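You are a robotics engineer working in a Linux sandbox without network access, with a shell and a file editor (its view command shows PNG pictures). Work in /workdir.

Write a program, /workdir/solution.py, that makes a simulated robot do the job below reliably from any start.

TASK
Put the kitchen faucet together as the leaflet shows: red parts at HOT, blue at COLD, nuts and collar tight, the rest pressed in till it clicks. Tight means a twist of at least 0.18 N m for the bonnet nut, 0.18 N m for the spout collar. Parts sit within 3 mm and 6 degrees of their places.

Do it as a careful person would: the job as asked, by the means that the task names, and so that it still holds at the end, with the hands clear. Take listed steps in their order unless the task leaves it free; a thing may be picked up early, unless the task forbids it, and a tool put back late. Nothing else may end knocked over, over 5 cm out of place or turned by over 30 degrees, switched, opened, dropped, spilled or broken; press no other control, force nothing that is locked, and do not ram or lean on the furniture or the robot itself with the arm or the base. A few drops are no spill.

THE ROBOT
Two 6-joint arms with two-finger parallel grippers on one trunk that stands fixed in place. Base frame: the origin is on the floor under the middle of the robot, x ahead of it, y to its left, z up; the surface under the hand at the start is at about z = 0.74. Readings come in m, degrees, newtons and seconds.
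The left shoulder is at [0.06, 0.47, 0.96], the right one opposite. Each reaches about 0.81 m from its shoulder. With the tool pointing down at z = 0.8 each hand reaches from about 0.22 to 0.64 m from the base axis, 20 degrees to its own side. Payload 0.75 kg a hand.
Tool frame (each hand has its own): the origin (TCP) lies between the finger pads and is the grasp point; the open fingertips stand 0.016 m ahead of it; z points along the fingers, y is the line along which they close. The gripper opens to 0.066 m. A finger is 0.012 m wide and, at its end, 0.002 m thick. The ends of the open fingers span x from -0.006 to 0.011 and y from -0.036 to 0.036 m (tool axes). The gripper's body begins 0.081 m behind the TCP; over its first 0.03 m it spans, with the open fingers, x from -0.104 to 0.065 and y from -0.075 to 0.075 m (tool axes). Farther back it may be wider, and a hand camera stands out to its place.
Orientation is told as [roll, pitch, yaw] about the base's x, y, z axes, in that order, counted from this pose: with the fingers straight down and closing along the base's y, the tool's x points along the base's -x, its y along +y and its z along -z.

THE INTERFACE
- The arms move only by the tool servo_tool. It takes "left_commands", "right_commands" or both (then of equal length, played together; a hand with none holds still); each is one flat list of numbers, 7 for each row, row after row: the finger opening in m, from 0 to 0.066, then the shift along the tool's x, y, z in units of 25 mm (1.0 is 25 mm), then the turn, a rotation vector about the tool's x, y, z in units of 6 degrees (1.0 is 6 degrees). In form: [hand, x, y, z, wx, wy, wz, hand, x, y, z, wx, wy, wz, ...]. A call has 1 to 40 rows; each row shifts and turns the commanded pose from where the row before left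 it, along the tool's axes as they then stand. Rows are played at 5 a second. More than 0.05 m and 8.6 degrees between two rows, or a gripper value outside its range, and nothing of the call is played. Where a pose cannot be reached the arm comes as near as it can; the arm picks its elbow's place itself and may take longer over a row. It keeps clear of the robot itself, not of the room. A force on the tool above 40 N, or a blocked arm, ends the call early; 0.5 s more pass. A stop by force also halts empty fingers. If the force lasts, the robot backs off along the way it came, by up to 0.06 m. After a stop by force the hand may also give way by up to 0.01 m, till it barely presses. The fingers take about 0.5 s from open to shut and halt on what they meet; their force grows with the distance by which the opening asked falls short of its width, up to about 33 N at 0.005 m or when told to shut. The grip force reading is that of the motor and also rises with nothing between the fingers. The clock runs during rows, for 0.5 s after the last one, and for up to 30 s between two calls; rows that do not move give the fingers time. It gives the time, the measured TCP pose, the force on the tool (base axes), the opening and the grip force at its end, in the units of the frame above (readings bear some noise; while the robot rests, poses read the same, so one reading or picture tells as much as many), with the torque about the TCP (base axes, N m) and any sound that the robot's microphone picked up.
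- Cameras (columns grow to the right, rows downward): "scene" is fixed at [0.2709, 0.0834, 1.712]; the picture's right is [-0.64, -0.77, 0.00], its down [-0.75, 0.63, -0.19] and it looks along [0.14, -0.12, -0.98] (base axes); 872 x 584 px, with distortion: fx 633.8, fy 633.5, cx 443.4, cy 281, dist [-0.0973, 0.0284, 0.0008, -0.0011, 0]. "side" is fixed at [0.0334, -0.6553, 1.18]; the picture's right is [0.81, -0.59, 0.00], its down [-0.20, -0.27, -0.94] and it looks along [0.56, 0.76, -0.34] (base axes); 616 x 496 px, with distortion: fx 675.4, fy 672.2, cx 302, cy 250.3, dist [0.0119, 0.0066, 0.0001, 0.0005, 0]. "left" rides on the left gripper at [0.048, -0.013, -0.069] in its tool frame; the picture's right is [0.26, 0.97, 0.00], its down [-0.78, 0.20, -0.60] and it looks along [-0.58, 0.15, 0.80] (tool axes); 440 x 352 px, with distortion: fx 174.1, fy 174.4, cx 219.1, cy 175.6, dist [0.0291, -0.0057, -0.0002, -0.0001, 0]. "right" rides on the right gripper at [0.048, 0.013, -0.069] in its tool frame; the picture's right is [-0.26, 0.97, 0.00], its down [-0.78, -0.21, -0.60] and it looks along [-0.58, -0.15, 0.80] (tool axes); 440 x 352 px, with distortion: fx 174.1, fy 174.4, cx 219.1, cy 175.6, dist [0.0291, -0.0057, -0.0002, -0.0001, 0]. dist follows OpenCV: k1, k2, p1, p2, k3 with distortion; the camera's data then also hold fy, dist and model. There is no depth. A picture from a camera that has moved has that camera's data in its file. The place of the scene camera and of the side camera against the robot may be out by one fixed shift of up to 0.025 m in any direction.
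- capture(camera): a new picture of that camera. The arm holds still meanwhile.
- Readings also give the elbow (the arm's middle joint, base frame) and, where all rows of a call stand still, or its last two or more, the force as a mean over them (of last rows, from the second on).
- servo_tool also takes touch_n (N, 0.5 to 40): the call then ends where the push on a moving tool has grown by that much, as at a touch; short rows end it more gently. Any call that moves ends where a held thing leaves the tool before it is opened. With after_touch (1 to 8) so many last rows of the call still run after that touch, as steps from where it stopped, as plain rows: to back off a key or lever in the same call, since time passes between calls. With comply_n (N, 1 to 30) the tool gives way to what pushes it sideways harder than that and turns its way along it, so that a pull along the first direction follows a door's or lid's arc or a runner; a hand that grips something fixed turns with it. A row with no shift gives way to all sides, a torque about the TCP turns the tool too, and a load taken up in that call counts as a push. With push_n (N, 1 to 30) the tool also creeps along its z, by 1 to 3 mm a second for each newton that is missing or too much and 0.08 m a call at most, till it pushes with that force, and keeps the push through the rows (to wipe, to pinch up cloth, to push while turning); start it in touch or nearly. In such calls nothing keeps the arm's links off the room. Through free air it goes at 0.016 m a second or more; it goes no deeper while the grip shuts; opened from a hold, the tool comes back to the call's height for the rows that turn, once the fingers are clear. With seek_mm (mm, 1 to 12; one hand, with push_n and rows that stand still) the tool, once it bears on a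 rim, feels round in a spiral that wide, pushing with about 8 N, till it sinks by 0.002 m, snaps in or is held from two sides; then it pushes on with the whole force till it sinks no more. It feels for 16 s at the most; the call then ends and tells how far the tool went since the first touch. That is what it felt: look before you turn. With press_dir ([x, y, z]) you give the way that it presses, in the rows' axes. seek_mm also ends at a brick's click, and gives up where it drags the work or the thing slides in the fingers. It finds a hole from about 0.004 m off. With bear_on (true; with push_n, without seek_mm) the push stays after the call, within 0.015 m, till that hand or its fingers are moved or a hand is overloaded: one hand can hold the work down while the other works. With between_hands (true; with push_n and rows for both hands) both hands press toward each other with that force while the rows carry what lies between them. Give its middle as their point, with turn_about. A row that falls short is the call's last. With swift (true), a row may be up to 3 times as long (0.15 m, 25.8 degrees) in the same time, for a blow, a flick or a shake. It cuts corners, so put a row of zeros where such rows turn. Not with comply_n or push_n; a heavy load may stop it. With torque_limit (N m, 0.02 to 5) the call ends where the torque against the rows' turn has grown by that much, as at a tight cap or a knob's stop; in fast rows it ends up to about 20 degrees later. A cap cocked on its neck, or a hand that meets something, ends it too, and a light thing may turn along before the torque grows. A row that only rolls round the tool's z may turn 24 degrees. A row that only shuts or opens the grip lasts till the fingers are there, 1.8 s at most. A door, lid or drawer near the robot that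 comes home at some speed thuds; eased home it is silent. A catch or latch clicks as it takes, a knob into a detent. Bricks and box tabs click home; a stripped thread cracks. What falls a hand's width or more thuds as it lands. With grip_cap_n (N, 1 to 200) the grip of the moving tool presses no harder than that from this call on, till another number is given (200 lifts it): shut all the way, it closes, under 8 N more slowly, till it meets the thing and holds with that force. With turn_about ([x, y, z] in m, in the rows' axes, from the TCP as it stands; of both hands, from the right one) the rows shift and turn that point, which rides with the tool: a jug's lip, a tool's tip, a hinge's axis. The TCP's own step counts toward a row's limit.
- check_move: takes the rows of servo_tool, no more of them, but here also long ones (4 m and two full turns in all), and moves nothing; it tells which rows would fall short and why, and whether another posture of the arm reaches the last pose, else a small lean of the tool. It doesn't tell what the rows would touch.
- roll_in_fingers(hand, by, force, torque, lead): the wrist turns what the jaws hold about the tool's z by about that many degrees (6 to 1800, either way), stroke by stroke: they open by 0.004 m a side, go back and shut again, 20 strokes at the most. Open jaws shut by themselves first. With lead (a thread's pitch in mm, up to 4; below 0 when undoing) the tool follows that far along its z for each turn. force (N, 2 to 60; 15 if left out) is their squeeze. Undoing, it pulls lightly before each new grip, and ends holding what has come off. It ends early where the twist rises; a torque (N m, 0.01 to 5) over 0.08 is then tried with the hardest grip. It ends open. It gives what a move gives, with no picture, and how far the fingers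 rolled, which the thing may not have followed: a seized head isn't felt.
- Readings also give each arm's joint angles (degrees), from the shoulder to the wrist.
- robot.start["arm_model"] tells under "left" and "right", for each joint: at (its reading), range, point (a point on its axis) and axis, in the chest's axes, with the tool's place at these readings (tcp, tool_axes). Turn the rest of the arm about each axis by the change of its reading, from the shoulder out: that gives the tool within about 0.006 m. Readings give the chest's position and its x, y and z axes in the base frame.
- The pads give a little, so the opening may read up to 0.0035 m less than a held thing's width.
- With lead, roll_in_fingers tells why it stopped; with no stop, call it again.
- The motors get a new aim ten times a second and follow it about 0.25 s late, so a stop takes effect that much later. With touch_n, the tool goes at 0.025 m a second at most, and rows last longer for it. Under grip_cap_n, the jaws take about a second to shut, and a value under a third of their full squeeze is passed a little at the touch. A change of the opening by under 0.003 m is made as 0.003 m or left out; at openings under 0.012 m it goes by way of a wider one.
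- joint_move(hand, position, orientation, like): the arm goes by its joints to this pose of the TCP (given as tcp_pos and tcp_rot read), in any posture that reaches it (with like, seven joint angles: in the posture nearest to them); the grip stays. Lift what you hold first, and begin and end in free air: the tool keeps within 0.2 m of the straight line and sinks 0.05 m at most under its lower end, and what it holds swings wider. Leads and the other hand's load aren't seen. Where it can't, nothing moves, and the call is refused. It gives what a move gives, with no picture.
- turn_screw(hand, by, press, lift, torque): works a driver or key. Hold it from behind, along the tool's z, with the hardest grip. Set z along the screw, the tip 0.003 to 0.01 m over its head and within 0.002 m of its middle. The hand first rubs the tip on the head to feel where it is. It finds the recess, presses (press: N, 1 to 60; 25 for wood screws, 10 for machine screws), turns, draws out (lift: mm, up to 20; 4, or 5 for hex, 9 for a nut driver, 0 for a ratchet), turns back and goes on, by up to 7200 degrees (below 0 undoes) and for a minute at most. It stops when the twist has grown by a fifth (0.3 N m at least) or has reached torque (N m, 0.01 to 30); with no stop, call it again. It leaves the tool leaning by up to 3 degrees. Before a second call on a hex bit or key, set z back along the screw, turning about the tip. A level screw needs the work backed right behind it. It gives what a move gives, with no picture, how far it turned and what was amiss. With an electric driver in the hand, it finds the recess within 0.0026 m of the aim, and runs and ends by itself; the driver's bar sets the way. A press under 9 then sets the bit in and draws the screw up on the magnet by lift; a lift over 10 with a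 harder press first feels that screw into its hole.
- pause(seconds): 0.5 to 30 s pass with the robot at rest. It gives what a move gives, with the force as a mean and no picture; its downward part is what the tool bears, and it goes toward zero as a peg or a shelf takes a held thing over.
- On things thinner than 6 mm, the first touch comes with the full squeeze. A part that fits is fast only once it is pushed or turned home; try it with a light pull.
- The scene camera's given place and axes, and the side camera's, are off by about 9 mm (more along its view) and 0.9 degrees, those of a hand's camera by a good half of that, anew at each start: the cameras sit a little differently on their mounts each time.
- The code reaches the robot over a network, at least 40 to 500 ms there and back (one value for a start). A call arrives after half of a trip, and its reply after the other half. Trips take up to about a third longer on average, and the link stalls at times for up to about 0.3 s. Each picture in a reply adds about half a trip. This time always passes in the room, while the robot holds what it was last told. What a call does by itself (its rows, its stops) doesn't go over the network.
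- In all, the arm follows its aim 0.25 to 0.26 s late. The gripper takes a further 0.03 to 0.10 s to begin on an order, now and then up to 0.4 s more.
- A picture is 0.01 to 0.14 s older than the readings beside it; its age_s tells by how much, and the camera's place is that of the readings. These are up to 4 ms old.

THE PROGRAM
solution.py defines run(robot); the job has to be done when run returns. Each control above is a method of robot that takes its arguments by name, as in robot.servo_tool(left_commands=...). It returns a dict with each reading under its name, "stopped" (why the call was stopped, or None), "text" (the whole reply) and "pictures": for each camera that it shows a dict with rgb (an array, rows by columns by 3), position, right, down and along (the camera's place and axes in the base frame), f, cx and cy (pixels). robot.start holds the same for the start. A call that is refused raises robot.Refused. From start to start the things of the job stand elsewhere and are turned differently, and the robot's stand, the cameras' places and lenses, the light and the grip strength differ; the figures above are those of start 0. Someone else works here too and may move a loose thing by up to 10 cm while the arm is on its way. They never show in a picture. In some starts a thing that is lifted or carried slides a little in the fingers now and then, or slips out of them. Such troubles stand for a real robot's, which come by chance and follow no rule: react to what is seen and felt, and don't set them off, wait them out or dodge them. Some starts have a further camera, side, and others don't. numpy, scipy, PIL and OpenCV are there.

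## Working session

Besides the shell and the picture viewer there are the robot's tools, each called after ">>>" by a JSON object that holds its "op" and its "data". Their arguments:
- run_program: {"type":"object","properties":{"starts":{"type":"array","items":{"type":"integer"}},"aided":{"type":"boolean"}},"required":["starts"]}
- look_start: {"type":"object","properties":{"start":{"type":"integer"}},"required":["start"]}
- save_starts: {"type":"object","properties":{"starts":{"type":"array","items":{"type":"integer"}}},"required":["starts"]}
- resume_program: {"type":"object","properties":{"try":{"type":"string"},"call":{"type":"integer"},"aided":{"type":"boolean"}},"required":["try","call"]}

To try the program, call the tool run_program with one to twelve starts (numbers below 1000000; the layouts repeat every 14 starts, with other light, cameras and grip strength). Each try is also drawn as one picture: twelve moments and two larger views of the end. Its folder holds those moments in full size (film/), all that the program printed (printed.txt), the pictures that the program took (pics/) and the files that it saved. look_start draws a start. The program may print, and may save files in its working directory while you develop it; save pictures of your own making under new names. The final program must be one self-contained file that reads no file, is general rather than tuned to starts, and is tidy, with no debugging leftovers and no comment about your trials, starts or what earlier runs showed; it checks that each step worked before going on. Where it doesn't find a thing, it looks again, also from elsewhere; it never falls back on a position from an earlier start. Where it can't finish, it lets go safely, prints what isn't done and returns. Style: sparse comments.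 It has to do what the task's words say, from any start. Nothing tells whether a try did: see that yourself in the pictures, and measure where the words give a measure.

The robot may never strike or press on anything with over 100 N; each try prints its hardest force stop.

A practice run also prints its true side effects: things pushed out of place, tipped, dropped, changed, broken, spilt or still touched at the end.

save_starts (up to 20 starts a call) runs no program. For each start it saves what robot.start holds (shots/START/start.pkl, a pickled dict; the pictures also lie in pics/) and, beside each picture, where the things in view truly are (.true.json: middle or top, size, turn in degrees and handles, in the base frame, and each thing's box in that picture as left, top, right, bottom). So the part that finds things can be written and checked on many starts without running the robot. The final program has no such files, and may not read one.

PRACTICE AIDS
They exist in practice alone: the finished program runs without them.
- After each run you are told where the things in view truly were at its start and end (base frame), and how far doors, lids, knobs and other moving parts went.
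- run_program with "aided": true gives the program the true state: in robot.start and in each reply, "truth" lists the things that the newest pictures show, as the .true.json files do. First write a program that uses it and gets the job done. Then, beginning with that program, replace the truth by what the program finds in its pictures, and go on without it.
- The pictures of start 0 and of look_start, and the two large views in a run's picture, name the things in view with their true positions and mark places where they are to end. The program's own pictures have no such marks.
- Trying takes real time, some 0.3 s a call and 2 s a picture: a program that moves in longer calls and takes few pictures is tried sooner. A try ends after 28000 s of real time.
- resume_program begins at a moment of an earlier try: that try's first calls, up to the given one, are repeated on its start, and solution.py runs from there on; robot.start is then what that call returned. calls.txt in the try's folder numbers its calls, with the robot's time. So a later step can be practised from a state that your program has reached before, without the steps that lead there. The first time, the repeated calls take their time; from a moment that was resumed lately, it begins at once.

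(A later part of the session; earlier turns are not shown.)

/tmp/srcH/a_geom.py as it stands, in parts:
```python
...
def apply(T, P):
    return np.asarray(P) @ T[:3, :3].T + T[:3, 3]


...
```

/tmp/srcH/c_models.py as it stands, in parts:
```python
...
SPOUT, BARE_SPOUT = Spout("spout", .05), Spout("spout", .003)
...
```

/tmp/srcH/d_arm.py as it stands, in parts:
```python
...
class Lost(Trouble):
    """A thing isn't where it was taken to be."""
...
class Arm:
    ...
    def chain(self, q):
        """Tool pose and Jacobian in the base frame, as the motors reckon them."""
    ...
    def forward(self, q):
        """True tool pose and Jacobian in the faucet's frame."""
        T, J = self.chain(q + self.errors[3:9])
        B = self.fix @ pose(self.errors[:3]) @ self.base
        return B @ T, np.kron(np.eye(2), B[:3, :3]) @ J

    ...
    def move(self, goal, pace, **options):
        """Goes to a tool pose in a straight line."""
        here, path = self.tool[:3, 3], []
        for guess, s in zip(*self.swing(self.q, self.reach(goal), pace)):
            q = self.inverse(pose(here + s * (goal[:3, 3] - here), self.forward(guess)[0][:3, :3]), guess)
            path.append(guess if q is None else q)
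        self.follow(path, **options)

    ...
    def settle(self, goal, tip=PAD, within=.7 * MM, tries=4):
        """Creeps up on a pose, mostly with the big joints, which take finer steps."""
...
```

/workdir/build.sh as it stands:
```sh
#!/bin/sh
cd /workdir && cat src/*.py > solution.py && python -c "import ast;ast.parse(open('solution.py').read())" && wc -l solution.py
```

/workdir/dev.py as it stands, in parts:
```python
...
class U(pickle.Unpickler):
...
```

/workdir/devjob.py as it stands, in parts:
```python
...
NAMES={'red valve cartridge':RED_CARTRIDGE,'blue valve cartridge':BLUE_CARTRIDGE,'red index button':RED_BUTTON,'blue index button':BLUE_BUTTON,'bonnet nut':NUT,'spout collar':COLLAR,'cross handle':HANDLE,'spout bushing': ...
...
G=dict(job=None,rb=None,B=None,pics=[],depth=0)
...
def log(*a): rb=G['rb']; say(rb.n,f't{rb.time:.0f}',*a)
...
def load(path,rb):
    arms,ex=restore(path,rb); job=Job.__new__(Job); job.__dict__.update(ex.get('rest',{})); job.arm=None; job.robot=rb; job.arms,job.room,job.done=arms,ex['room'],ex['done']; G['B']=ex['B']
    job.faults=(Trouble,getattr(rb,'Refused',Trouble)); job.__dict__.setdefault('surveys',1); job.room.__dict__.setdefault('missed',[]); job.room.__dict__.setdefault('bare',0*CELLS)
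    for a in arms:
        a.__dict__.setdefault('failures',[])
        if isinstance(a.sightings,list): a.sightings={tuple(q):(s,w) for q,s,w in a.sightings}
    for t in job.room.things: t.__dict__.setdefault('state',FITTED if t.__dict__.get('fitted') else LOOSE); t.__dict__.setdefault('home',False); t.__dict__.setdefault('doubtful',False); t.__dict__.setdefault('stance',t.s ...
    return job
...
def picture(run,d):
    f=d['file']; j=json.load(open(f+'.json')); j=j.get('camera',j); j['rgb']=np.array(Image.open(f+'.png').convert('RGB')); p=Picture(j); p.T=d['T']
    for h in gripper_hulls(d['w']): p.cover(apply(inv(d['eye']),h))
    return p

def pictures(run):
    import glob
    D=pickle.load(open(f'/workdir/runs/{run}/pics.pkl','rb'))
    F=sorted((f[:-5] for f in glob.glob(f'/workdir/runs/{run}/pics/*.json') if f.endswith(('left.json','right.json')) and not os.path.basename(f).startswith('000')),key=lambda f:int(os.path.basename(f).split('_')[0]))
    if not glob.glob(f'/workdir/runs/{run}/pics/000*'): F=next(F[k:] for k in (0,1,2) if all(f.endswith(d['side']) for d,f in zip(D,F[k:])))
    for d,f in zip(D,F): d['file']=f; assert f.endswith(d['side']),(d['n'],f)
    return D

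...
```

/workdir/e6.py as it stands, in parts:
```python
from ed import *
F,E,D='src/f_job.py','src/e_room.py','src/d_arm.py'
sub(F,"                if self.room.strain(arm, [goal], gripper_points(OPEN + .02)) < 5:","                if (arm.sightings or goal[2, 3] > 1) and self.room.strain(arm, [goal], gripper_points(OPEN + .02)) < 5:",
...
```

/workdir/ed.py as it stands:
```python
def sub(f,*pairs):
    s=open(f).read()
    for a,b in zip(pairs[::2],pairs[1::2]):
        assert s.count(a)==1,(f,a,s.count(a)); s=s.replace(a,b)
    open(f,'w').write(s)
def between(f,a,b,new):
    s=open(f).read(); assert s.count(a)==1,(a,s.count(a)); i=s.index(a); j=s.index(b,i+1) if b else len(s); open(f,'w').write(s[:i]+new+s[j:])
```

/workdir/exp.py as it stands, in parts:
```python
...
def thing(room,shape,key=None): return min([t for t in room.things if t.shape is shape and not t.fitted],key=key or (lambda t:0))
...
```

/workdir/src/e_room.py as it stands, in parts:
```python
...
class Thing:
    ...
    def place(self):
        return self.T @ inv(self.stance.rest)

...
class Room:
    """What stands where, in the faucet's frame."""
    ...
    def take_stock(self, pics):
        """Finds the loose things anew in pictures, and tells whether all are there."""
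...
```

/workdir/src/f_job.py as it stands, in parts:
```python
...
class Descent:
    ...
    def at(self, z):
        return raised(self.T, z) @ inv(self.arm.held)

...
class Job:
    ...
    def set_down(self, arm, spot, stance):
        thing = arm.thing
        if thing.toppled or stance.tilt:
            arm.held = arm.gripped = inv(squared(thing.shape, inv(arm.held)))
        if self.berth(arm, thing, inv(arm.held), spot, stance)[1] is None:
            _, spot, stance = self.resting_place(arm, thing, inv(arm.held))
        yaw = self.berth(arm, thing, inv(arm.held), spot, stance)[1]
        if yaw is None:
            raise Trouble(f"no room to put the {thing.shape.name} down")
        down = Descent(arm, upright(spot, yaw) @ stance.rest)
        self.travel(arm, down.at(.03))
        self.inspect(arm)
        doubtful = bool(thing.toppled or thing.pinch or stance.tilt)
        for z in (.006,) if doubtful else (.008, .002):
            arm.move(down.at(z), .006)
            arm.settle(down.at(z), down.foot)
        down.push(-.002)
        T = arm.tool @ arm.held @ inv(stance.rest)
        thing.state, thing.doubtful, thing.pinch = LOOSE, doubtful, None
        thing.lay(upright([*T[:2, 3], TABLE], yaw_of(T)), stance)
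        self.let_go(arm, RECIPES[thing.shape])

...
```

```bash
cd /workdir && python - <<'E'
from ed import *
sub('src/f_job.py','''            arm.move(down.at(z), .006)
            arm.settle(down.at(z), down.foot)
''','''            arm.move(down.at(z), .006)
            if down.level > z + .007:
                raise Lost(f"something stands where the {thing.shape.name} was to be put down")
            arm.settle(down.at(z), down.foot)
''')
E
cat > t138.py <<'E'
from devjob import *
import glob
class RB: n=0; Refused=Trouble
# how far over its goal a free, slow, downward move with a load ends
E=[]
for d in sorted(glob.glob('runs/043_*')+glob.glob('runs/06[5-8]_*')):
    M=pickle.load(open(d+'/moves.pkl','rb')); ck=glob.glob(d+'/ck_*.pkl') or glob.glob('runs/065_'+d[-8:]+'/ck_d*.pkl'); job=load(ck[0],RB())
    for m in M:
        a=job.arms[m['side']=='right']; z=lambda q:a.chain(q)[0][2,3]
        if m['held'] and not m['load'] and m['rows']>2 and -.03<z(m['goal'])-z(m['q0'])<-.004 and a.forward(m['goal'])[0][2,3]<.8: E.append((round((z(m['q'])-z(m['goal']))*1000,1),d[5:],m['n']))
E.sort(); print(len(E),np.percentile([e[0] for e in E],[1,10,50,90,99]),E[-6:])
E
python t138.py
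cat > t139.py <<'E'
from devjob import *
import glob
class RB: n=0; Refused=Trouble
for d in sorted(glob.glob('runs/065_*'))[int(sys.argv[1])::2]:
    run=d[5:]; D=pictures(run); L=pickle.load(open(d+'/log.pkl','rb')); job=load(glob.glob(d+'/ck_d*.pkl')[0],RB()); B=G['B']
    ends=[int(l.split()[0]) for l in open(d+'/out.txt') if ' stock 1' in l]
    first_drop=min(glob.glob(d+'/ck_d*.pkl'),key=lambda f:U(open(f,'rb')).load()[0]); n0=U(open(first_drop,'rb')).load()[0]
    for e,room in ((ends[0],Room()),(next(e for e in ends if e>n0),load(first_drop,RB()).room)):
        pics=[picture(run,x) for x in [x for x in D if x['n']<=e and 'ok' in x][-16:]]; t0=time.process_time(); ok=room.take_stock(pics)
        tr=[t for n,_,_,r in L if e-34<=n<=e for t in r.get('truth') or []]; bad=[]
        for th in room.things:
            c=[apply(B,t['centre']) for t in tr if NAMES.get(t['name']) is th.shape]
            mid=apply(th.T,[-.0565,0,0]) if th.shape is SPOUT else th.place[:3,3]
            err=min([norm((p-mid)[:2]) for p in c],default=9)
            if err>.003 or th.doubtful: bad.append(f"{th.shape.name}{'?'*th.doubtful} {err*1000:.0f}")
        print(run,e,ok,len(room.things),f'{time.process_time()-t0:.0f}s',bad,flush=True)
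E
(python t139.py 0 > o1.txt 2>&1 &  python t139.py 1 > o2.txt 2>&1; wait); cat o1.txt o2.txt
```

```text
173 [-7.36 -2.1   0.    2.06 20.1 ] [(np.float64(16.4), '068_start342', 512), (np.float64(16.5), '065_start342', 699), (np.float64(19.6), '066_start345', 348), (np.float64(20.1), '065_start345', 390), (np.float64(20.1), '065_start346', 290), (np.float64(24.6), '065_start346', 295)]
065_start340 39 True 13 17s []
065_start340 95 True 13 27s ['spout bushing? 676']
065_start342 39 True 13 17s []
065_start342 88 True 13 31s ['spout collar? 0']
065_start344 39 True 13 17s []
065_start344 89 True 13 27s ['spout bushing? 0']
065_start346 39 True 13 18s []
065_start346 89 True 13 29s ['spout bushing? 1']
065_start341 39 True 13 17s []
065_start341 98 True 13 75s ['cross handle? 9']
065_start343 39 True 13 17s []
065_start343 284 True 13 61s ['red cartridge? 11', 'spout bushing? 1']
065_start345 39 True 13 18s []
065_start345 89 True 13 82s ['cross handle? 528']
065_start347 39 True 13 21s []
065_start347 88 True 13 72s ['cross handle? 153']
```

```bash
cd /workdir && ./build.sh && python -m py_compile solution.py && awk 'length>130' solution.py | wc -l && wc -l solution.py && diff <(cat old/solution_064.py) solution.py | head -400
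```

```text
2090 solution.py
0
2090 solution.py
1068,1070c1068,1071
<                 behind = np.minimum(norm(P - T[:3, 3], axis=1), .15)
<                 gap = (np.minimum(self.gaps(P + 4 * MM * UP, skip), P[:, 2] + 5 * MM - TABLE) - .03 * behind).min()
<                 strain += (max(0, .012 - gap) / .004) ** 2 if gap > -.002 else np.inf
---
>                 doubt = .03 * np.minimum(norm(P - T[:3, 3], axis=1), .15)
>                 height = (P[:, 2] - doubt).min() - TABLE
>                 gap = min((self.gaps(P + 4 * MM * UP, skip) - doubt).min(), height + 5 * MM)
>                 strain += (max(0, .012 - gap) / .004) ** 2 if gap > -.002 and height > .5 * MM else np.inf
1108c1109,1113
<         yield from ranked([(fit_upright(pics, shape, T), shape) for T in self.holes(shape)], .33)
---
>         quality = .45 if shape is BUSHING else .33  # the bushing's empty hole looks much like it
>         for T in self.holes(shape):
>             yield from ranked([(fit_upright(pics, shape, T), shape)], quality)
>             if shape in STANCES:
>                 yield from ranked(sweep(pics, shape, T[:2, 3] + VICINITY, T[2, 3], 3), quality + .05)
1152c1157,1159
<             watched, fits = bool(before) and shape in STANCES, self.haunts(pics, shape, count + 4)
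---
>             watched = bool(before) and shape in STANCES
>             known = [(fit_upright(pics, shape, t.T), shape) for t in sure if watched and t.shape is shape and t.state == LOOSE]
>             fits = itertools.chain(ranked(known, .45), self.haunts(pics, shape, count + 4))
1155c1162
<                 thing = Thing(shape, found[0].T)
---
>                 thing = Thing(shape, (shunted(pics, *found) if isinstance(shape, Board) else found[0]).T)
1157a1165,1166
>         if not before:
>             self.bare = self.aerial(pics) * self.vacant(.02)[..., None]
1163,1164d1171
<         if not before:
<             self.bare = self.aerial(pics) * self.vacant(.02)[..., None]
1218a1226,1230
> def shunted(pics, fit, board):
>     """Fits a board anew from places along its length, as its ends are easily mistaken."""
>     return max((fit_upright(pics, board, fit.T @ pose([x, 0, 0])) for x in span(.02, .005)), key=lambda f: f.score)
> 
> 
1304c1316
<         """Joint angles along the way, closer together where it's tight."""
---
>         """Joint angles along the way, closer together where it's tight or a part is being carried."""
1313a1326
>         paces = np.minimum(paces, .015 if self.arm.thing else np.inf)
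1495,1497c1508
<             for arm in self.arms:
<                 if arm.thing and (arm.thing.shape is not shape or arm.thing.toppled or arm.thing.pinch):
<                     self.put_aside(arm)
---
>             self.free_hands(shape)
1501a1513,1518
>     def free_hands(self, shape=None):
>         """Puts down what the hands hold, but for a part of some shape that is ready to be fitted."""
>         for arm in self.arms:
>             if arm.thing and (arm.thing.shape is not shape or arm.thing.toppled or arm.thing.pinch):
>                 self.put_aside(arm)
> 
1674,1676c1691,1697
<         pads = apply(goals[0], PAD)
<         lift = max(0, self.room.floor(thing.place[:3, 3]) + .009 - pads[2]) * thing.toppled
<         goals = [raised(T, lift) for T in goals if T[2, 2] < -.4]
---
>         goals = [T for T in goals if T[2, 2] < -.4]
>         if thing.toppled:
>             floor = self.room.floor(thing.place[:3, 3])
>             tips = np.concatenate([finger_section(thing.opening, side, 0) for side in (1, -1)])
>             goals = [raised(T, max(0, floor + .009 - apply(T, PAD)[2])) for T in goals]
>             lifts = [max(0, floor + .0025 - apply(T, tips)[:, 2].min()) for T in goals]
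>             goals = [raised(T, lift) for T, lift in zip(goals, lifts) if lift < .005]
1760a1782
>         self.free_hands()
1774a1797,1802
>     def look_ahead(self):
>         """Moves the parts that the spout will bar the way to. One that can't be had doesn't hold up the others."""
>         for shape, port in STEPS[self.done + 1:]:
>             with contextlib.suppress(Trouble):
>                 self.persist(shape.name, self.stage, shape, port, [Thing(SPOUT, upright(RECIPES[SPOUT].seat(MIDDLE)))])
> 
1776,1779c1804
<         """Gets a part into a hand. What the spout will bar the way to is moved beforehand."""
<         if shape is SPOUT:
<             for step in STEPS[self.done + 1:]:
<                 self.stage(*step, [Thing(SPOUT, upright(RECIPES[SPOUT].seat(port)))])
---
>         """Gets a part into a hand."""
1859c1884,1885
<         for z in (.008, .002):
---
>         doubtful = bool(thing.toppled or thing.pinch or stance.tilt)
>         for z in (.006,) if doubtful else (.008, .002):
1860a1887,1888
>             if down.level > z + .007:
>                 raise Lost(f"something stands where the {thing.shape.name} was to be put down")
1864c1892
<         thing.state, thing.doubtful, thing.pinch = LOOSE, bool(thing.toppled or thing.pinch or stance.tilt), None
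---
>         thing.state, thing.doubtful, thing.pinch = LOOSE, doubtful, None
2053,2054c2081,2084
<         for step in STEPS:
<             job.persist(step[0].name, job.build, *step)
---
>         for shape, port in STEPS:
>             if shape is SPOUT:
>                 job.look_ahead()
>             job.persist(shape.name, job.build, shape, port)
```

```bash
cd /workdir && cp solution.py old/solution_069.py && rm -rf old/src_069 && cp -r src old/src_069 && sed -n 1480,1530p solution.py && sed -n 1750,1830p solution.py && sed -n 2060,2090p solution.py; python -m pyflakes solution.py 2>&1 | head
```

```text
        self.arm, self.done, self.surveys, self.faults = None, 0, 0, (Trouble, robot.Refused)

    def begin(self):
        for arm in self.arms:
            arm.fold()
            arm.jump(arm.inverse(station(arm, *PARK)))
        self.persist("finding the faucet", self.survey)

    def persist(self, name, action, *args):
        """Tries an action anew after each trouble, looking round first if a thing has gone astray."""
        astray = False
        for _ in range(10):
            try:
                if astray or any(t.state == LOST for t in self.room.things):
                    self.survey()
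                    astray = False
                return action(*args)
            except self.faults as trouble:
                print(f"{name}: {trouble}")
                astray |= isinstance(trouble, Lost)
                for arm in self.arms:
                    with contextlib.suppress(*self.faults):
                        self.back_out(arm)
        raise Trouble(f"{name}: given up")

    def build(self, shape, port):
        thing = next((t for t in self.room.things if t.shape is shape and t.state == SEATED and t.on(port)), None)
        if not thing:
            self.free_hands(shape)
            self.arm = next((arm for arm in self.arms if arm.thing), None) or self.fetch(shape, port)
            thing = self.release(self.arm, port, self.insert(self.arm, port))
        self.finish(thing, port)

    def free_hands(self, shape=None):
        """Puts down what the hands hold, but for a part of some shape that is ready to be fitted."""
        for arm in self.arms:
            if arm.thing and (arm.thing.shape is not shape or arm.thing.toppled or arm.thing.pinch):
                self.put_aside(arm)

    def back_out(self, arm):
        """Gives up a part that has left the fingers, and takes the hand out of a tight spot."""
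        if arm.thing and arm.width < SHUT:
            thing, port = arm.thing, STEPS[self.done][1]
            thing.T = arm.tool @ arm.held
            if thing.on(port) and thing.p[2] < PORT_TOP + RECIPES[thing.shape].hover:
                self.release(arm, port)
            else:
                thing.state, arm.thing = LOST, None
        if arm.thing or self.room.gaps(apply(arm.tool, gripper_points(arm.width))).min() < .01:
            arm.failures.append(arm.tool)
            if not arm.thing:

    def righting(self, thing):
        """A plan to put a thing down in the open as upright as can be, or else turned to where it's easier to right."""
        leans = [lean for lean in span(170, 10) if thing.shape is not HANDLE or abs(abs(lean) - 90) >= 30]
        return self.best_move(thing, [self.grasp(arm, thing, lean * DEG) for arm in self.arms for lean in leans])[1]

    def rescue(self, thing):
        """A plan to get a thing out of a tight spot, by any grip across it with fingers that barely clear it."""
        P, best = apply(thing.T, thing.shape.points), (np.inf, None, None)
        middle, turns = apply(thing.T, thing.shape.height / 2 * UP), [upright(0, a) @ pose(-PAD) for a in span(90, 15) * DEG]
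        for thing.pinch in (.024, .03, .038, .048):
            options = []
            for arm, turn, lean in itertools.product(self.arms, span(70, 35) * DEG, np.radians((0, 15, 30, 45))):
                goals = [hand_pose(middle, arm.azimuth(middle) + turn, lean) @ T for T in turns]
                goals = [T for T in goals if .002 < thing.pinch / 2 - abs((P - middle) @ T[:3, 1]).max() < .008]
                if goals:
                    strain, grasp = self.easiest_grasp(arm, thing, goals)
                    options.append((strain, arm, grasp))
            best = min(best, (*self.best_move(thing, sorted(options, key=first)[:4]), thing.pinch), key=first)
        thing.pinch = best[2]
        return best[1]

    # Handling

    def choose(self, shape, port):
        loose = [t for t in self.room.things if t.shape is shape and t.state == LOOSE]
        if not loose:
            raise Lost(f"no {shape.name} in sight")
        return max(loose, key=lambda t: t.on(port) + t.p[1] * port[1])

    def stage(self, shape, port, later=()):
        """Moves a part across the table till a hand that can fit it can also take it."""
        self.free_hands()
        for _ in range(8):
            thing = self.choose(shape, port)
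            thing.pinch = None
            if thing.doubtful:
                self.examine(thing)
            if thing.toppled:
                plan = self.righting(thing) or self.rescue(thing)
            else:
                plan = shape is not SPOUT and self.relay(thing, RECIPES[shape].seat(port), later)
            if not plan:
                break
            self.shift(thing, *plan)
        return thing

    def look_ahead(self):
        """Moves the parts that the spout will bar the way to. One that can't be had doesn't hold up the others."""
        for shape, port in STEPS[self.done + 1:]:
            with contextlib.suppress(Trouble):
                self.persist(shape.name, self.stage, shape, port, [Thing(SPOUT, upright(RECIPES[SPOUT].seat(MIDDLE)))])

    def fetch(self, shape, port):
        """Gets a part into a hand."""
        for _ in range(4):
            thing = self.stage(shape, port)
            _, arm, grasp = self.plan(thing, RECIPES[shape].seat(port))
            if not arm:
                self.make_room(thing)
            elif self.pick(arm, thing, grasp):
                return arm
        raise Lost(f"couldn't get hold of the {shape.name}")

    def make_room(self, thing):
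        """Moves a neighbour away from a thing that no hand can get at."""
        apart = lambda t: norm((t.place - thing.place)[:2, 3])
        for other in sorted((t for t in self.room.things if t.state == LOOSE and t.shape in STANCES), key=apart):
            if other is not thing and apart(other) < .08:
                plan = self.righting(other) or self.rescue(other)
                if plan:
                    return self.shift(other, *plan)
        raise Lost(f"the {thing.shape.name} is out of reach")

    def shift(self, thing, arm, grasp, spot, stance):
        if self.pick(arm, thing, grasp):
            self.set_down(arm, spot, stance)

    def pick(self, arm, thing, grasp):
        """Takes a thing, unless it turns out to stand elsewhere."""
        shape, recipe = thing.shape, RECIPES[thing.shape]
            if tight < 2:
                arm.follow(arc(b, azimuths[0]))
        self.withdraw(arm, .03)

    def leave(self):
        """Puts down what a hand still holds and takes the hands clear."""
        for arm in self.arms * 3:
            try:
                if arm.thing:
                    self.put_aside(arm)
                self.park(arm)
            except self.faults as trouble:
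                print(trouble)
                with contextlib.suppress(*self.faults):
                    self.back_out(arm)


def run(robot):
    job = Job(robot)
    try:
        job.begin()
        for shape, port in STEPS:
            if shape is SPOUT:
                job.look_ahead()
            job.persist(shape.name, job.build, shape, port)
            job.done += 1
    except job.faults as trouble:
        print(trouble)
    job.leave()
    left = [shape.name for shape, _ in STEPS[job.done:]]
    print("Not fitted: " + ", ".join(left) if left else "The faucet is together.")
python3.13: No module named pyflakes
```

>>> {"op": "run_program", "data": {"starts": [350,351,352,353,354,355,356,357,358,359,360,361]}}

```text
start 350: the program ran to its end; ended at 1972 s after 980 calls; force stops 0; side effects: none; picture: runs/069_start350/film.png
truly, at the start (base frame, m): red valve cartridge middle [0.429, 0.197, 0.772], turned -62.0 degrees; blue valve cartridge middle [0.478, 0.223, 0.772], turned -62.0 degrees; spout bushing middle [0.423, -0.247, 0.778], turned -91.0 degrees; bonnet nut middle [0.29, 0.197, 0.749], turned -89.0 degrees; bonnet nut middle [0.347, 0.052, 0.749], turned -88.0 degrees; cross handle middle [0.415, 0.003, 0.756], turned -98.0 degrees; cross handle middle [0.362, -0.123, 0.756], turned -56.0 degrees; red index button middle [0.522, 0.247, 0.76], turned -62.0 degrees; blue index button middle [0.562, 0.268, 0.76], turned -62.0 degrees; spout collar middle [0.289, -0.029, 0.752], turned -75.0 degrees; gooseneck spout middle [0.518, -0.215, 0.852], turned -91.0 degrees; cartridge board middle [0.493, 0.231, 0.749], turned -62.0 degrees; spout board middle [0.499, -0.233, 0.762], turned -91.0 degrees
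truly, at the end (base frame, m): red valve cartridge middle [0.51, 0.102, 0.838], turned -75.0 degrees; blue valve cartridge middle [0.51, -0.102, 0.838], turned -143.0 degrees; spout bushing middle [0.51, 0.0, 0.829], turned -122.0 degrees; bonnet nut middle [0.51, 0.101, 0.834], turned -95.0 degrees; bonnet nut middle [0.51, -0.102, 0.834], turned -84.0 degrees; cross handle middle [0.51, 0.101, 0.866], turned 3.0 degrees; cross handle middle [0.51, -0.102, 0.866], turned -88.0 degrees; red index button middle [0.51, 0.101, 0.885], turned -90.0 degrees; blue index button middle [0.51, -0.102, 0.885], turned -150.0 degrees; spout collar middle [0.51, 0.0, 0.837], turned -89.0 degrees; gooseneck spout middle [0.455, 0.0, 0.918], turned -90.0 degrees; spout board middle [0.495, -0.234, 0.762], turned -92.0 degrees; cartridge board middle [0.493, 0.231, 0.749], turned -62.0 degrees
spout collar: the spout collar isn't in its place
bonnet nut: stopped in row 12 (right hand): the held thing left the tool; the commanded pose is now the measured one
The faucet is together.

start 351: the program ran to its end; ended at 2107 s after 1132 calls; force stops 0; side effects: none; picture: runs/069_start351/film.png
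truly, at the start (base frame, m): red valve cartridge middle [0.406, 0.26, 0.772], turned -98.0 degrees; blue valve cartridge middle [0.46, 0.252, 0.772], turned -98.0 degrees; spout bushing middle [0.406, -0.261, 0.778], turned -86.0 degrees; bonnet nut middle [0.423, 0.142, 0.749], turned -104.0 degrees; bonnet nut middle [0.35, 0.131, 0.749], turned -80.0 degrees; cross handle middle [0.34, -0.067, 0.756], turned -70.0 degrees; cross handle middle [0.332, -0.157, 0.756], turned -89.0 degrees; red index button middle [0.51, 0.245, 0.76], turned -98.0 degrees; blue index button middle [0.554, 0.239, 0.76], turned -98.0 degrees; spout collar middle [0.331, 0.022, 0.752], turned -85.0 degrees; gooseneck spout middle [0.498, -0.221, 0.852], turned -86.0 degrees; cartridge board middle [0.477, 0.25, 0.749], turned -98.0 degrees; spout board middle [0.48, -0.24, 0.762], turned -86.0 degrees
truly, at the end (base frame, m): red valve cartridge middle [0.51, 0.102, 0.838], turned 150.0 degrees; blue valve cartridge middle [0.51, -0.102, 0.838], turned -178.0 degrees; spout bushing middle [0.51, 0.0, 0.829], turned -28.0 degrees; bonnet nut middle [0.51, 0.102, 0.834], turned -140.0 degrees; bonnet nut middle [0.51, -0.102, 0.834], turned -130.0 degrees; cross handle middle [0.51, 0.102, 0.866], turned -90.0 degrees; cross handle middle [0.51, -0.102, 0.866], turned -92.0 degrees; red index button middle [0.51, 0.102, 0.885], turned -120.0 degrees; blue index button middle [0.51, -0.102, 0.885], turned -137.0 degrees; spout collar middle [0.51, 0.0, 0.837], turned -116.0 degrees; gooseneck spout middle [0.455, -0.001, 0.918], turned -89.0 degrees; spout board middle [0.479, -0.241, 0.762], turned -86.0 degrees; cartridge board middle [0.48, 0.262, 0.749], turned -102.0 degrees
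red cartridge: the red cartridge isn't in its place
red cartridge: the red cartridge isn't in its place
red cartridge: the red cartridge isn't in its place
The faucet is together.

start 352: the program ran to its end; ended at 1682 s after 991 calls; force stops 0; side effects: none; picture: runs/069_start352/film.png
truly, at the start (base frame, m): red valve cartridge middle [0.42, 0.249, 0.772], turned -89.0 degrees; blue valve cartridge middle [0.475, 0.25, 0.772], turned -89.0 degrees; spout bushing middle [0.426, -0.229, 0.778], turned -97.0 degrees; bonnet nut middle [0.338, 0.261, 0.749], turned -81.0 degrees; bonnet nut middle [0.293, 0.108, 0.749], turned -53.0 degrees; cross handle middle [0.384, -0.084, 0.756], turned -116.0 degrees; cross handle middle [0.343, -0.204, 0.756], turned -58.0 degrees; red index button middle [0.524, 0.251, 0.76], turned -89.0 degrees; blue index button middle [0.569, 0.252, 0.76], turned -89.0 degrees; spout collar middle [0.319, 0.038, 0.752], turned -105.0 degrees; gooseneck spout middle [0.524, -0.207, 0.852], turned -97.0 degrees; spout board middle [0.504, -0.223, 0.762], turned -97.0 degrees; cartridge board middle [0.492, 0.251, 0.749], turned -89.0 degrees
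truly, at the end (base frame, m): red valve cartridge middle [0.51, 0.101, 0.838], turned -90.0 degrees; blue valve cartridge middle [0.51, -0.102, 0.838], turned 180.0 degrees; spout bushing middle [0.51, 0.0, 0.829], turned -121.0 degrees; bonnet nut middle [0.51, 0.101, 0.834], turned -102.0 degrees; bonnet nut middle [0.51, -0.102, 0.834], turned -116.0 degrees; cross handle middle [0.51, 0.101, 0.866], turned -1.0 degrees; cross handle middle [0.51, -0.102, 0.866], turned -92.0 degrees; red index button middle [0.51, 0.101, 0.885], turned -120.0 degrees; blue index button middle [0.51, -0.102, 0.885], turned 180.0 degrees; spout collar middle [0.51, 0.0, 0.837], turned -75.0 degrees; gooseneck spout middle [0.455, 0.0, 0.918], turned -90.0 degrees; cartridge board middle [0.491, 0.251, 0.749], turned -89.0 degrees; spout board middle [0.499, -0.226, 0.762], turned -98.0 degrees
The faucet is together.

start 353: the program ran to its end; ended at 1877 s after 882 calls; force stops 0; side effects: none; picture: runs/069_start353/film.png
truly, at the start (base frame, m): red valve cartridge middle [0.41, 0.22, 0.772], turned -72.0 degrees; blue valve cartridge middle [0.462, 0.237, 0.772], turned -72.0 degrees; spout bushing middle [0.404, -0.241, 0.778], turned -82.0 degrees; bonnet nut middle [0.325, 0.196, 0.749], turned -73.0 degrees; bonnet nut middle [0.409, 0.023, 0.749], turned -86.0 degrees; cross handle middle [0.304, -0.079, 0.756], turned -53.0 degrees; cross handle middle [0.314, -0.226, 0.756], turned -61.0 degrees; red index button middle [0.509, 0.252, 0.76], turned -72.0 degrees; blue index button middle [0.552, 0.267, 0.76], turned -72.0 degrees; spout collar middle [0.419, 0.088, 0.752], turned -67.0 degrees; gooseneck spout middle [0.493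, -0.194, 0.852], turned -82.0 degrees; spout board middle [0.477, -0.215, 0.762], turned -82.0 degrees; cartridge board middle [0.478, 0.242, 0.749], turned -72.0 degrees
truly, at the end (base frame, m): red valve cartridge middle [0.51, 0.102, 0.838], turned -74.0 degrees; blue valve cartridge middle [0.51, -0.102, 0.838], turned 179.0 degrees; spout bushing middle [0.51, 0.0, 0.829], turned -120.0 degrees; bonnet nut middle [0.51, 0.102, 0.834], turned -85.0 degrees; bonnet nut middle [0.51, -0.102, 0.834], turned -131.0 degrees; cross handle middle [0.51, 0.102, 0.866], turned -1.0 degrees; cross handle middle [0.51, -0.102, 0.866], turned -89.0 degrees; red index button middle [0.51, 0.102, 0.885], turned -90.0 degrees; blue index button middle [0.51, -0.102, 0.885], turned -105.0 degrees; spout collar middle [0.51, 0.0, 0.837], turned -101.0 degrees; gooseneck spout middle [0.455, 0.0, 0.918], turned -90.0 degrees; spout board middle [0.474, -0.216, 0.762], turned -82.0 degrees; cartridge board middle [0.477, 0.243, 0.749], turned -73.0 degrees
The faucet is together.

start 354: the program ran to its end; ended at 1480 s after 865 calls; force stops 0; side effects: none; picture: runs/069_start354/film.png
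truly, at the start (base frame, m): red valve cartridge middle [0.427, 0.263, 0.772], turned -92.0 degrees; blue valve cartridge middle [0.482, 0.261, 0.772], turned -92.0 degrees; spout bushing middle [0.4, -0.285, 0.778], turned -77.0 degrees; bonnet nut middle [0.355, 0.243, 0.749], turned -87.0 degrees; bonnet nut middle [0.275, 0.026, 0.749], turned -88.0 degrees; cross handle middle [0.384, -0.053, 0.756], turned -113.0 degrees; cross handle middle [0.319, -0.234, 0.756], turned -56.0 degrees; red index button middle [0.532, 0.259, 0.76], turned -92.0 degrees; blue index button middle [0.576, 0.257, 0.76], turned -92.0 degrees; spout collar middle [0.421, 0.155, 0.752], turned -89.0 degrees; gooseneck spout middle [0.485, -0.231, 0.852], turned -77.0 degrees; cartridge board middle [0.499, 0.26, 0.749], turned -92.0 degrees; spout board middle [0.471, -0.253, 0.762], turned -77.0 degrees
truly, at the end (base frame, m): red valve cartridge middle [0.51, 0.102, 0.838], turned -105.0 degrees; blue valve cartridge middle [0.51, -0.102, 0.838], turned -150.0 degrees; spout bushing middle [0.51, -0.001, 0.829], turned -121.0 degrees; bonnet nut middle [0.51, 0.101, 0.834], turned -107.0 degrees; bonnet nut middle [0.51, -0.102, 0.834], turned -110.0 degrees; cross handle middle [0.51, 0.102, 0.866], turned -178.0 degrees; cross handle middle [0.51, -0.102, 0.866], turned -92.0 degrees; red index button middle [0.51, 0.101, 0.885], turned -119.0 degrees; blue index button middle [0.51, -0.102, 0.885], turned -120.0 degrees; spout collar middle [0.51, 0.0, 0.837], turned -119.0 degrees; gooseneck spout middle [0.455, -0.001, 0.918], turned -89.0 degrees; spout board middle [0.466, -0.255, 0.762], turned -77.0 degrees; cartridge board middle [0.5, 0.261, 0.749], turned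 -92.0 degrees
The faucet is together.

start 355: the program ran to its end; ended at 1673 s after 921 calls; force stops 0; side effects: none; picture: runs/069_start355/film.png
truly, at the start (base frame, m): red valve cartridge middle [0.399, 0.231, 0.772], turned -84.0 degrees; blue valve cartridge middle [0.453, 0.236, 0.772], turned -84.0 degrees; spout bushing middle [0.397, -0.25, 0.778], turned -88.0 degrees; bonnet nut middle [0.309, 0.246, 0.749], turned -77.0 degrees; bonnet nut middle [0.314, 0.146, 0.749], turned -72.0 degrees; cross handle middle [0.413, 0.045, 0.756], turned -101.0 degrees; cross handle middle [0.358, -0.063, 0.756], turned -107.0 degrees; red index button middle [0.503, 0.241, 0.76], turned -84.0 degrees; blue index button middle [0.548, 0.246, 0.76], turned -84.0 degrees; spout collar middle [0.331, 0.059, 0.752], turned -89.0 degrees; gooseneck spout middle [0.49, -0.212, 0.852], turned -88.0 degrees; cartridge board middle [0.471, 0.238, 0.749], turned -84.0 degrees; spout board middle [0.473, -0.231, 0.762], turned -88.0 degrees
truly, at the end (base frame, m): red valve cartridge middle [0.51, 0.102, 0.838], turned -74.0 degrees; blue valve cartridge middle [0.51, -0.102, 0.838], turned -178.0 degrees; spout bushing middle [0.51, 0.0, 0.829], turned -29.0 degrees; bonnet nut middle [0.51, 0.102, 0.834], turned -70.0 degrees; bonnet nut middle [0.51, -0.102, 0.834], turned -144.0 degrees; cross handle middle [0.51, 0.102, 0.866], turned 2.0 degrees; cross handle middle [0.51, -0.102, 0.866], turned 178.0 degrees; red index button middle [0.51, 0.102, 0.885], turned -105.0 degrees; blue index button middle [0.51, -0.102, 0.885], turned -134.0 degrees; spout collar middle [0.51, 0.0, 0.837], turned -131.0 degrees; gooseneck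 spout middle [0.455, 0.0, 0.918], turned -90.0 degrees; spout board middle [0.467, -0.235, 0.762], turned -89.0 degrees; cartridge board middle [0.468, 0.24, 0.749], turned -84.0 degrees
The faucet is together.

start 356: the program ran to its end; ended at 1831 s after 909 calls; force stops 0; side effects: none; picture: runs/069_start356/film.png
truly, at the start (base frame, m): red valve cartridge middle [0.424, 0.249, 0.772], turned -96.0 degrees; blue valve cartridge middle [0.479, 0.244, 0.772], turned -96.0 degrees; spout bushing middle [0.451, -0.301, 0.778], turned -69.0 degrees; bonnet nut middle [0.431, 0.135, 0.749], turned -101.0 degrees; bonnet nut middle [0.29, 0.086, 0.749], turned -59.0 degrees; cross handle middle [0.371, -0.064, 0.756], turned -94.0 degrees; cross handle middle [0.338, -0.18, 0.756], turned -34.0 degrees; red index button middle [0.529, 0.238, 0.76], turned -96.0 degrees; blue index button middle [0.574, 0.234, 0.76], turned -96.0 degrees; spout collar middle [0.41, 0.062, 0.752], turned -65.0 degrees; gooseneck spout middle [0.527, -0.236, 0.852], turned -69.0 degrees; cartridge board middle [0.496, 0.242, 0.749], turned -96.0 degrees; spout board middle [0.516, -0.259, 0.762], turned -69.0 degrees
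truly, at the end (base frame, m): red valve cartridge middle [0.51, 0.102, 0.838], turned -107.0 degrees; blue valve cartridge middle [0.51, -0.102, 0.838], turned -151.0 degrees; spout bushing middle [0.51, 0.0, 0.829], turned -28.0 degrees; bonnet nut middle [0.51, 0.101, 0.834], turned -150.0 degrees; bonnet nut middle [0.51, -0.102, 0.834], turned -106.0 degrees; cross handle middle [0.51, 0.101, 0.866], turned 2.0 degrees; cross handle middle [0.51, -0.102, 0.866], turned -1.0 degrees; red index button middle [0.51, 0.101, 0.885], turned -120.0 degrees; blue index button middle [0.51, -0.102, 0.885], turned -150.0 degrees; spout collar middle [0.51, 0.0, 0.837], turned -65.0 degrees; gooseneck spout middle [0.455, -0.001, 0.918], turned -89.0 degrees; spout board middle [0.513, -0.262, 0.762], turned -69.0 degrees; cartridge board middle [0.496, 0.242, 0.749], turned -96.0 degrees
spout collar: the spout collar isn't in its place
The faucet is together.

start 357: the program ran to its end; ended at 1519 s after 859 calls; force stops 0; side effects: none; picture: runs/069_start357/film.png
truly, at the start (base frame, m): red valve cartridge middle [0.416, 0.275, 0.772], turned -102.0 degrees; blue valve cartridge middle [0.47, 0.264, 0.772], turned -102.0 degrees; spout bushing middle [0.399, -0.24, 0.778], turned -97.0 degrees; bonnet nut middle [0.396, 0.153, 0.749], turned -125.0 degrees; bonnet nut middle [0.39, 0.073, 0.749], turned -67.0 degrees; cross handle middle [0.378, -0.045, 0.756], turned -78.0 degrees; cross handle middle [0.307, -0.147, 0.756], turned -65.0 degrees; red index button middle [0.519, 0.254, 0.76], turned -102.0 degrees; blue index button middle [0.563, 0.244, 0.76], turned -102.0 degrees; spout collar middle [0.297, -0.029, 0.752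], turned -119.0 degrees; gooseneck spout middle [0.497, -0.218, 0.852], turned -97.0 degrees; spout board middle [0.477, -0.234, 0.762], turned -97.0 degrees; cartridge board middle [0.487, 0.26, 0.749], turned -102.0 degrees
truly, at the end (base frame, m): red valve cartridge middle [0.51, 0.102, 0.838], turned -104.0 degrees; blue valve cartridge middle [0.51, -0.102, 0.838], turned -150.0 degrees; spout bushing middle [0.51, 0.0, 0.829], turned -128.0 degrees; bonnet nut middle [0.51, 0.101, 0.834], turned -127.0 degrees; bonnet nut middle [0.51, -0.102, 0.834], turned -131.0 degrees; cross handle middle [0.51, 0.101, 0.866], turned -91.0 degrees; cross handle middle [0.51, -0.102, 0.866], turned -92.0 degrees; red index button middle [0.51, 0.101, 0.885], turned -105.0 degrees; blue index button middle [0.51, -0.102, 0.885], turned -165.0 degrees; spout collar middle [0.51, 0.0, 0.837], turned -117.0 degrees; gooseneck spout middle [0.455, -0.001, 0.918], turned -90.0 degrees; spout board middle [0.475, -0.234, 0.762], turned -98.0 degrees; cartridge board middle [0.487, 0.261, 0.749], turned -101.0 degrees
The faucet is together.

start 358: the program ran to its end; ended at 1740 s after 956 calls; force stops 1, the hardest at 43 N; side effects: none; picture: runs/069_start358/film.png
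truly, at the start (base frame, m): red valve cartridge middle [0.415, 0.28, 0.772], turned -89.0 degrees; blue valve cartridge middle [0.47, 0.281, 0.772], turned -89.0 degrees; spout bushing middle [0.345, -0.274, 0.778], turned -92.0 degrees; bonnet nut middle [0.349, 0.188, 0.749], turned -97.0 degrees; bonnet nut middle [0.29, 0.046, 0.749], turned -72.0 degrees; cross handle middle [0.416, 0.013, 0.756], turned -74.0 degrees; cross handle middle [0.307, -0.061, 0.756], turned -65.0 degrees; red index button middle [0.52, 0.282, 0.76], turned -89.0 degrees; blue index button middle [0.565, 0.283, 0.76], turned -89.0 degrees; spout collar middle [0.396, 0.118, 0.752], turned -66.0 degrees; gooseneck spout middle [0.441, -0.243, 0.852], turned -92.0 degrees; spout board middle [0.422, -0.261, 0.762], turned -92.0 degrees; cartridge board middle [0.487, 0.281, 0.749], turned -89.0 degrees
truly, at the end (base frame, m): red valve cartridge middle [0.51, 0.102, 0.838], turned -104.0 degrees; blue valve cartridge middle [0.51, -0.102, 0.838], turned -120.0 degrees; spout bushing middle [0.51, 0.0, 0.829], turned -150.0 degrees; bonnet nut middle [0.51, 0.101, 0.834], turned -115.0 degrees; bonnet nut middle [0.51, -0.102, 0.834], turned -92.0 degrees; cross handle middle [0.51, 0.101, 0.866], turned -179.0 degrees; cross handle middle [0.51, -0.102, 0.866], turned -90.0 degrees; red index button middle [0.51, 0.101, 0.885], turned -135.0 degrees; blue index button middle [0.51, -0.102, 0.885], turned -120.0 degrees; spout collar middle [0.51, 0.0, 0.837], turned -118.0 degrees; gooseneck spout middle [0.455, -0.001, 0.918], turned -89.0 degrees; spout board middle [0.419, -0.261, 0.762], turned -92.0 degrees; cartridge board middle [0.487, 0.281, 0.749], turned -89.0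 degrees
spout collar: stopped in row 10 (right hand): the held thing left the tool; the commanded pose is now the measured one
The faucet is together.

start 359: the program ran to its end; ended at 2025 s after 1035 calls; force stops 0; side effects: none; picture: runs/069_start359/film.png
truly, at the start (base frame, m): red valve cartridge middle [0.416, 0.257, 0.772], turned -92.0 degrees; blue valve cartridge middle [0.47, 0.255, 0.772], turned -92.0 degrees; spout bushing middle [0.4, -0.236, 0.778], turned -85.0 degrees; bonnet nut middle [0.427, 0.128, 0.749], turned -73.0 degrees; bonnet nut middle [0.337, 0.136, 0.749], turned -77.0 degrees; cross handle middle [0.342, -0.071, 0.756], turned -118.0 degrees; cross handle middle [0.3, -0.219, 0.756], turned -69.0 degrees; red index button middle [0.52, 0.252, 0.76], turned -92.0 degrees; blue index button middle [0.565, 0.251, 0.76], turned -92.0 degrees; spout collar middle [0.405, 0.016, 0.752], turned -69.0 degrees; gooseneck spout middle [0.491, -0.194, 0.852], turned -85.0 degrees; spout board middle [0.474, -0.213, 0.762], turned -85.0 degrees; cartridge board middle [0.488, 0.254, 0.749], turned -92.0 degrees; faucet leaflet middle [0.715, 0.017, 0.873], turned -89.0 degrees
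truly, at the end (base frame, m): red valve cartridge middle [0.51, 0.102, 0.838], turned -99.0 degrees; blue valve cartridge middle [0.51, -0.102, 0.838], turned 165.0 degrees; spout bushing middle [0.511, 0.0, 0.829], turned -34.0 degrees; bonnet nut middle [0.51, -0.102, 0.834], turned 157.0 degrees; bonnet nut middle [0.51, 0.102, 0.834], turned -72.0 degrees; cross handle middle [0.51, 0.102, 0.866], turned -88.0 degrees; cross handle middle [0.51, -0.102, 0.866], turned -91.0 degrees; red index button middle [0.51, 0.102, 0.885], turned -119.0 degrees; blue index button middle [0.51, -0.102, 0.885], turned -106.0 degrees; spout collar middle [0.51, 0.0, 0.837], turned -59.0 degrees; gooseneck spout middle [0.455, -0.001, 0.918], turned -89.0 degrees; spout board middle [0.473, -0.215, 0.762], turned -86.0 degrees; cartridge board middle [0.482, 0.256, 0.749], turned -92.0 degrees
cross handle: the cross handle isn't in its place
The faucet is together.

start 360: the program ran to its end; ended at 1704 s after 882 calls; force stops 0; side effects: none; picture: runs/069_start360/film.png
truly, at the start (base frame, m): red valve cartridge middle [0.432, 0.237, 0.772], turned -83.0 degrees; blue valve cartridge middle [0.486, 0.244, 0.772], turned -83.0 degrees; spout bushing middle [0.453, -0.255, 0.778], turned -88.0 degrees; bonnet nut middle [0.326, 0.236, 0.749], turned -86.0 degrees; bonnet nut middle [0.32, 0.078, 0.749], turned -104.0 degrees; cross handle middle [0.392, -0.086, 0.756], turned -108.0 degrees; cross handle middle [0.316, -0.23, 0.756], turned -106.0 degrees; red index button middle [0.536, 0.25, 0.76], turned -83.0 degrees; blue index button middle [0.58, 0.256, 0.76], turned -83.0 degrees; spout collar middle [0.418, 0.1, 0.752],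 turned -91.0 degrees; gooseneck spout middle [0.546, -0.217, 0.852], turned -88.0 degrees; cartridge board middle [0.503, 0.246, 0.749], turned -83.0 degrees; faucet leaflet middle [0.726, 0.048, 0.873], turned -90.0 degrees; spout board middle [0.529, -0.236, 0.762], turned -88.0 degrees
truly, at the end (base frame, m): red valve cartridge middle [0.51, 0.101, 0.838], turned -90.0 degrees; blue valve cartridge middle [0.51, -0.101, 0.838], turned -170.0 degrees; spout bushing middle [0.51, 0.0, 0.829], turned -120.0 degrees; bonnet nut middle [0.51, 0.102, 0.834], turned -88.0 degrees; bonnet nut middle [0.51, -0.102, 0.834], turned -144.0 degrees; cross handle middle [0.51, 0.102, 0.866], turned 0.0 degrees; cross handle middle [0.51, -0.102, 0.866], turned -91.0 degrees; red index button middle [0.51, 0.102, 0.885], turned -105.0 degrees; blue index button middle [0.51, -0.102, 0.885], turned -150.0 degrees; spout collar middle [0.51, 0.0, 0.837], turned -165.0 degrees; gooseneck spout middle [0.455, 0.0, 0.918], turned -90.0 degrees; cartridge board middle [0.501, 0.247, 0.749], turned -83.0 degrees; spout board middle [0.526, -0.236, 0.762], turned -88.0 degrees
spout collar: the spout collar isn't in its place
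The faucet is together.

start 361: the program ran to its end; ended at 1536 s after 917 calls; force stops 0; side effects: none; picture: runs/069_start361/film.png
truly, at the start (base frame, m): red valve cartridge middle [0.4, 0.24, 0.772], turned -93.0 degrees; blue valve cartridge middle [0.455, 0.238, 0.772], turned -93.0 degrees; spout bushing middle [0.353, -0.278, 0.778], turned -88.0 degrees; bonnet nut middle [0.414, 0.085, 0.749], turned -97.0 degrees; bonnet nut middle [0.307, 0.006, 0.749], turned -70.0 degrees; cross handle middle [0.407, -0.078, 0.756], turned -75.0 degrees; cross handle middle [0.316, -0.15, 0.756], turned -89.0 degrees; red index button middle [0.505, 0.235, 0.76], turned -93.0 degrees; blue index button middle [0.55, 0.233, 0.76], turned -93.0 degrees; spout collar middle [0.41, 0.02, 0.752], turned -56.0 degrees; gooseneck spout middle [0.446, -0.241, 0.852], turned -88.0 degrees; spout board middle [0.428, -0.259, 0.762], turned -88.0 degrees; cartridge board middle [0.473, 0.237, 0.749], turned -93.0 degrees
truly, at the end (base frame, m): red valve cartridge middle [0.51, 0.102, 0.838], turned -110.0 degrees; blue valve cartridge middle [0.51, -0.102, 0.838], turned -138.0 degrees; spout bushing middle [0.51, 0.0, 0.829], turned -150.0 degrees; bonnet nut middle [0.51, 0.101, 0.834], turned -149.0 degrees; bonnet nut middle [0.51, -0.102, 0.834], turned -87.0 degrees; cross handle middle [0.51, 0.101, 0.866], turned 89.0 degrees; cross handle middle [0.51, -0.102, 0.866], turned -90.0 degrees; red index button middle [0.51, 0.101, 0.885], turned -120.0 degrees; blue index button middle [0.51, -0.102, 0.885], turned -134.0 degrees; spout collar middle [0.51, 0.0, 0.837], turned -69.0 degrees; gooseneck spout middle [0.455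, 0.0, 0.918], turned -90.0 degrees; spout board middle [0.426, -0.261, 0.762], turned -89.0 degrees; cartridge board middle [0.469, 0.237, 0.749], turned -92.0 degrees
The faucet is together.
```

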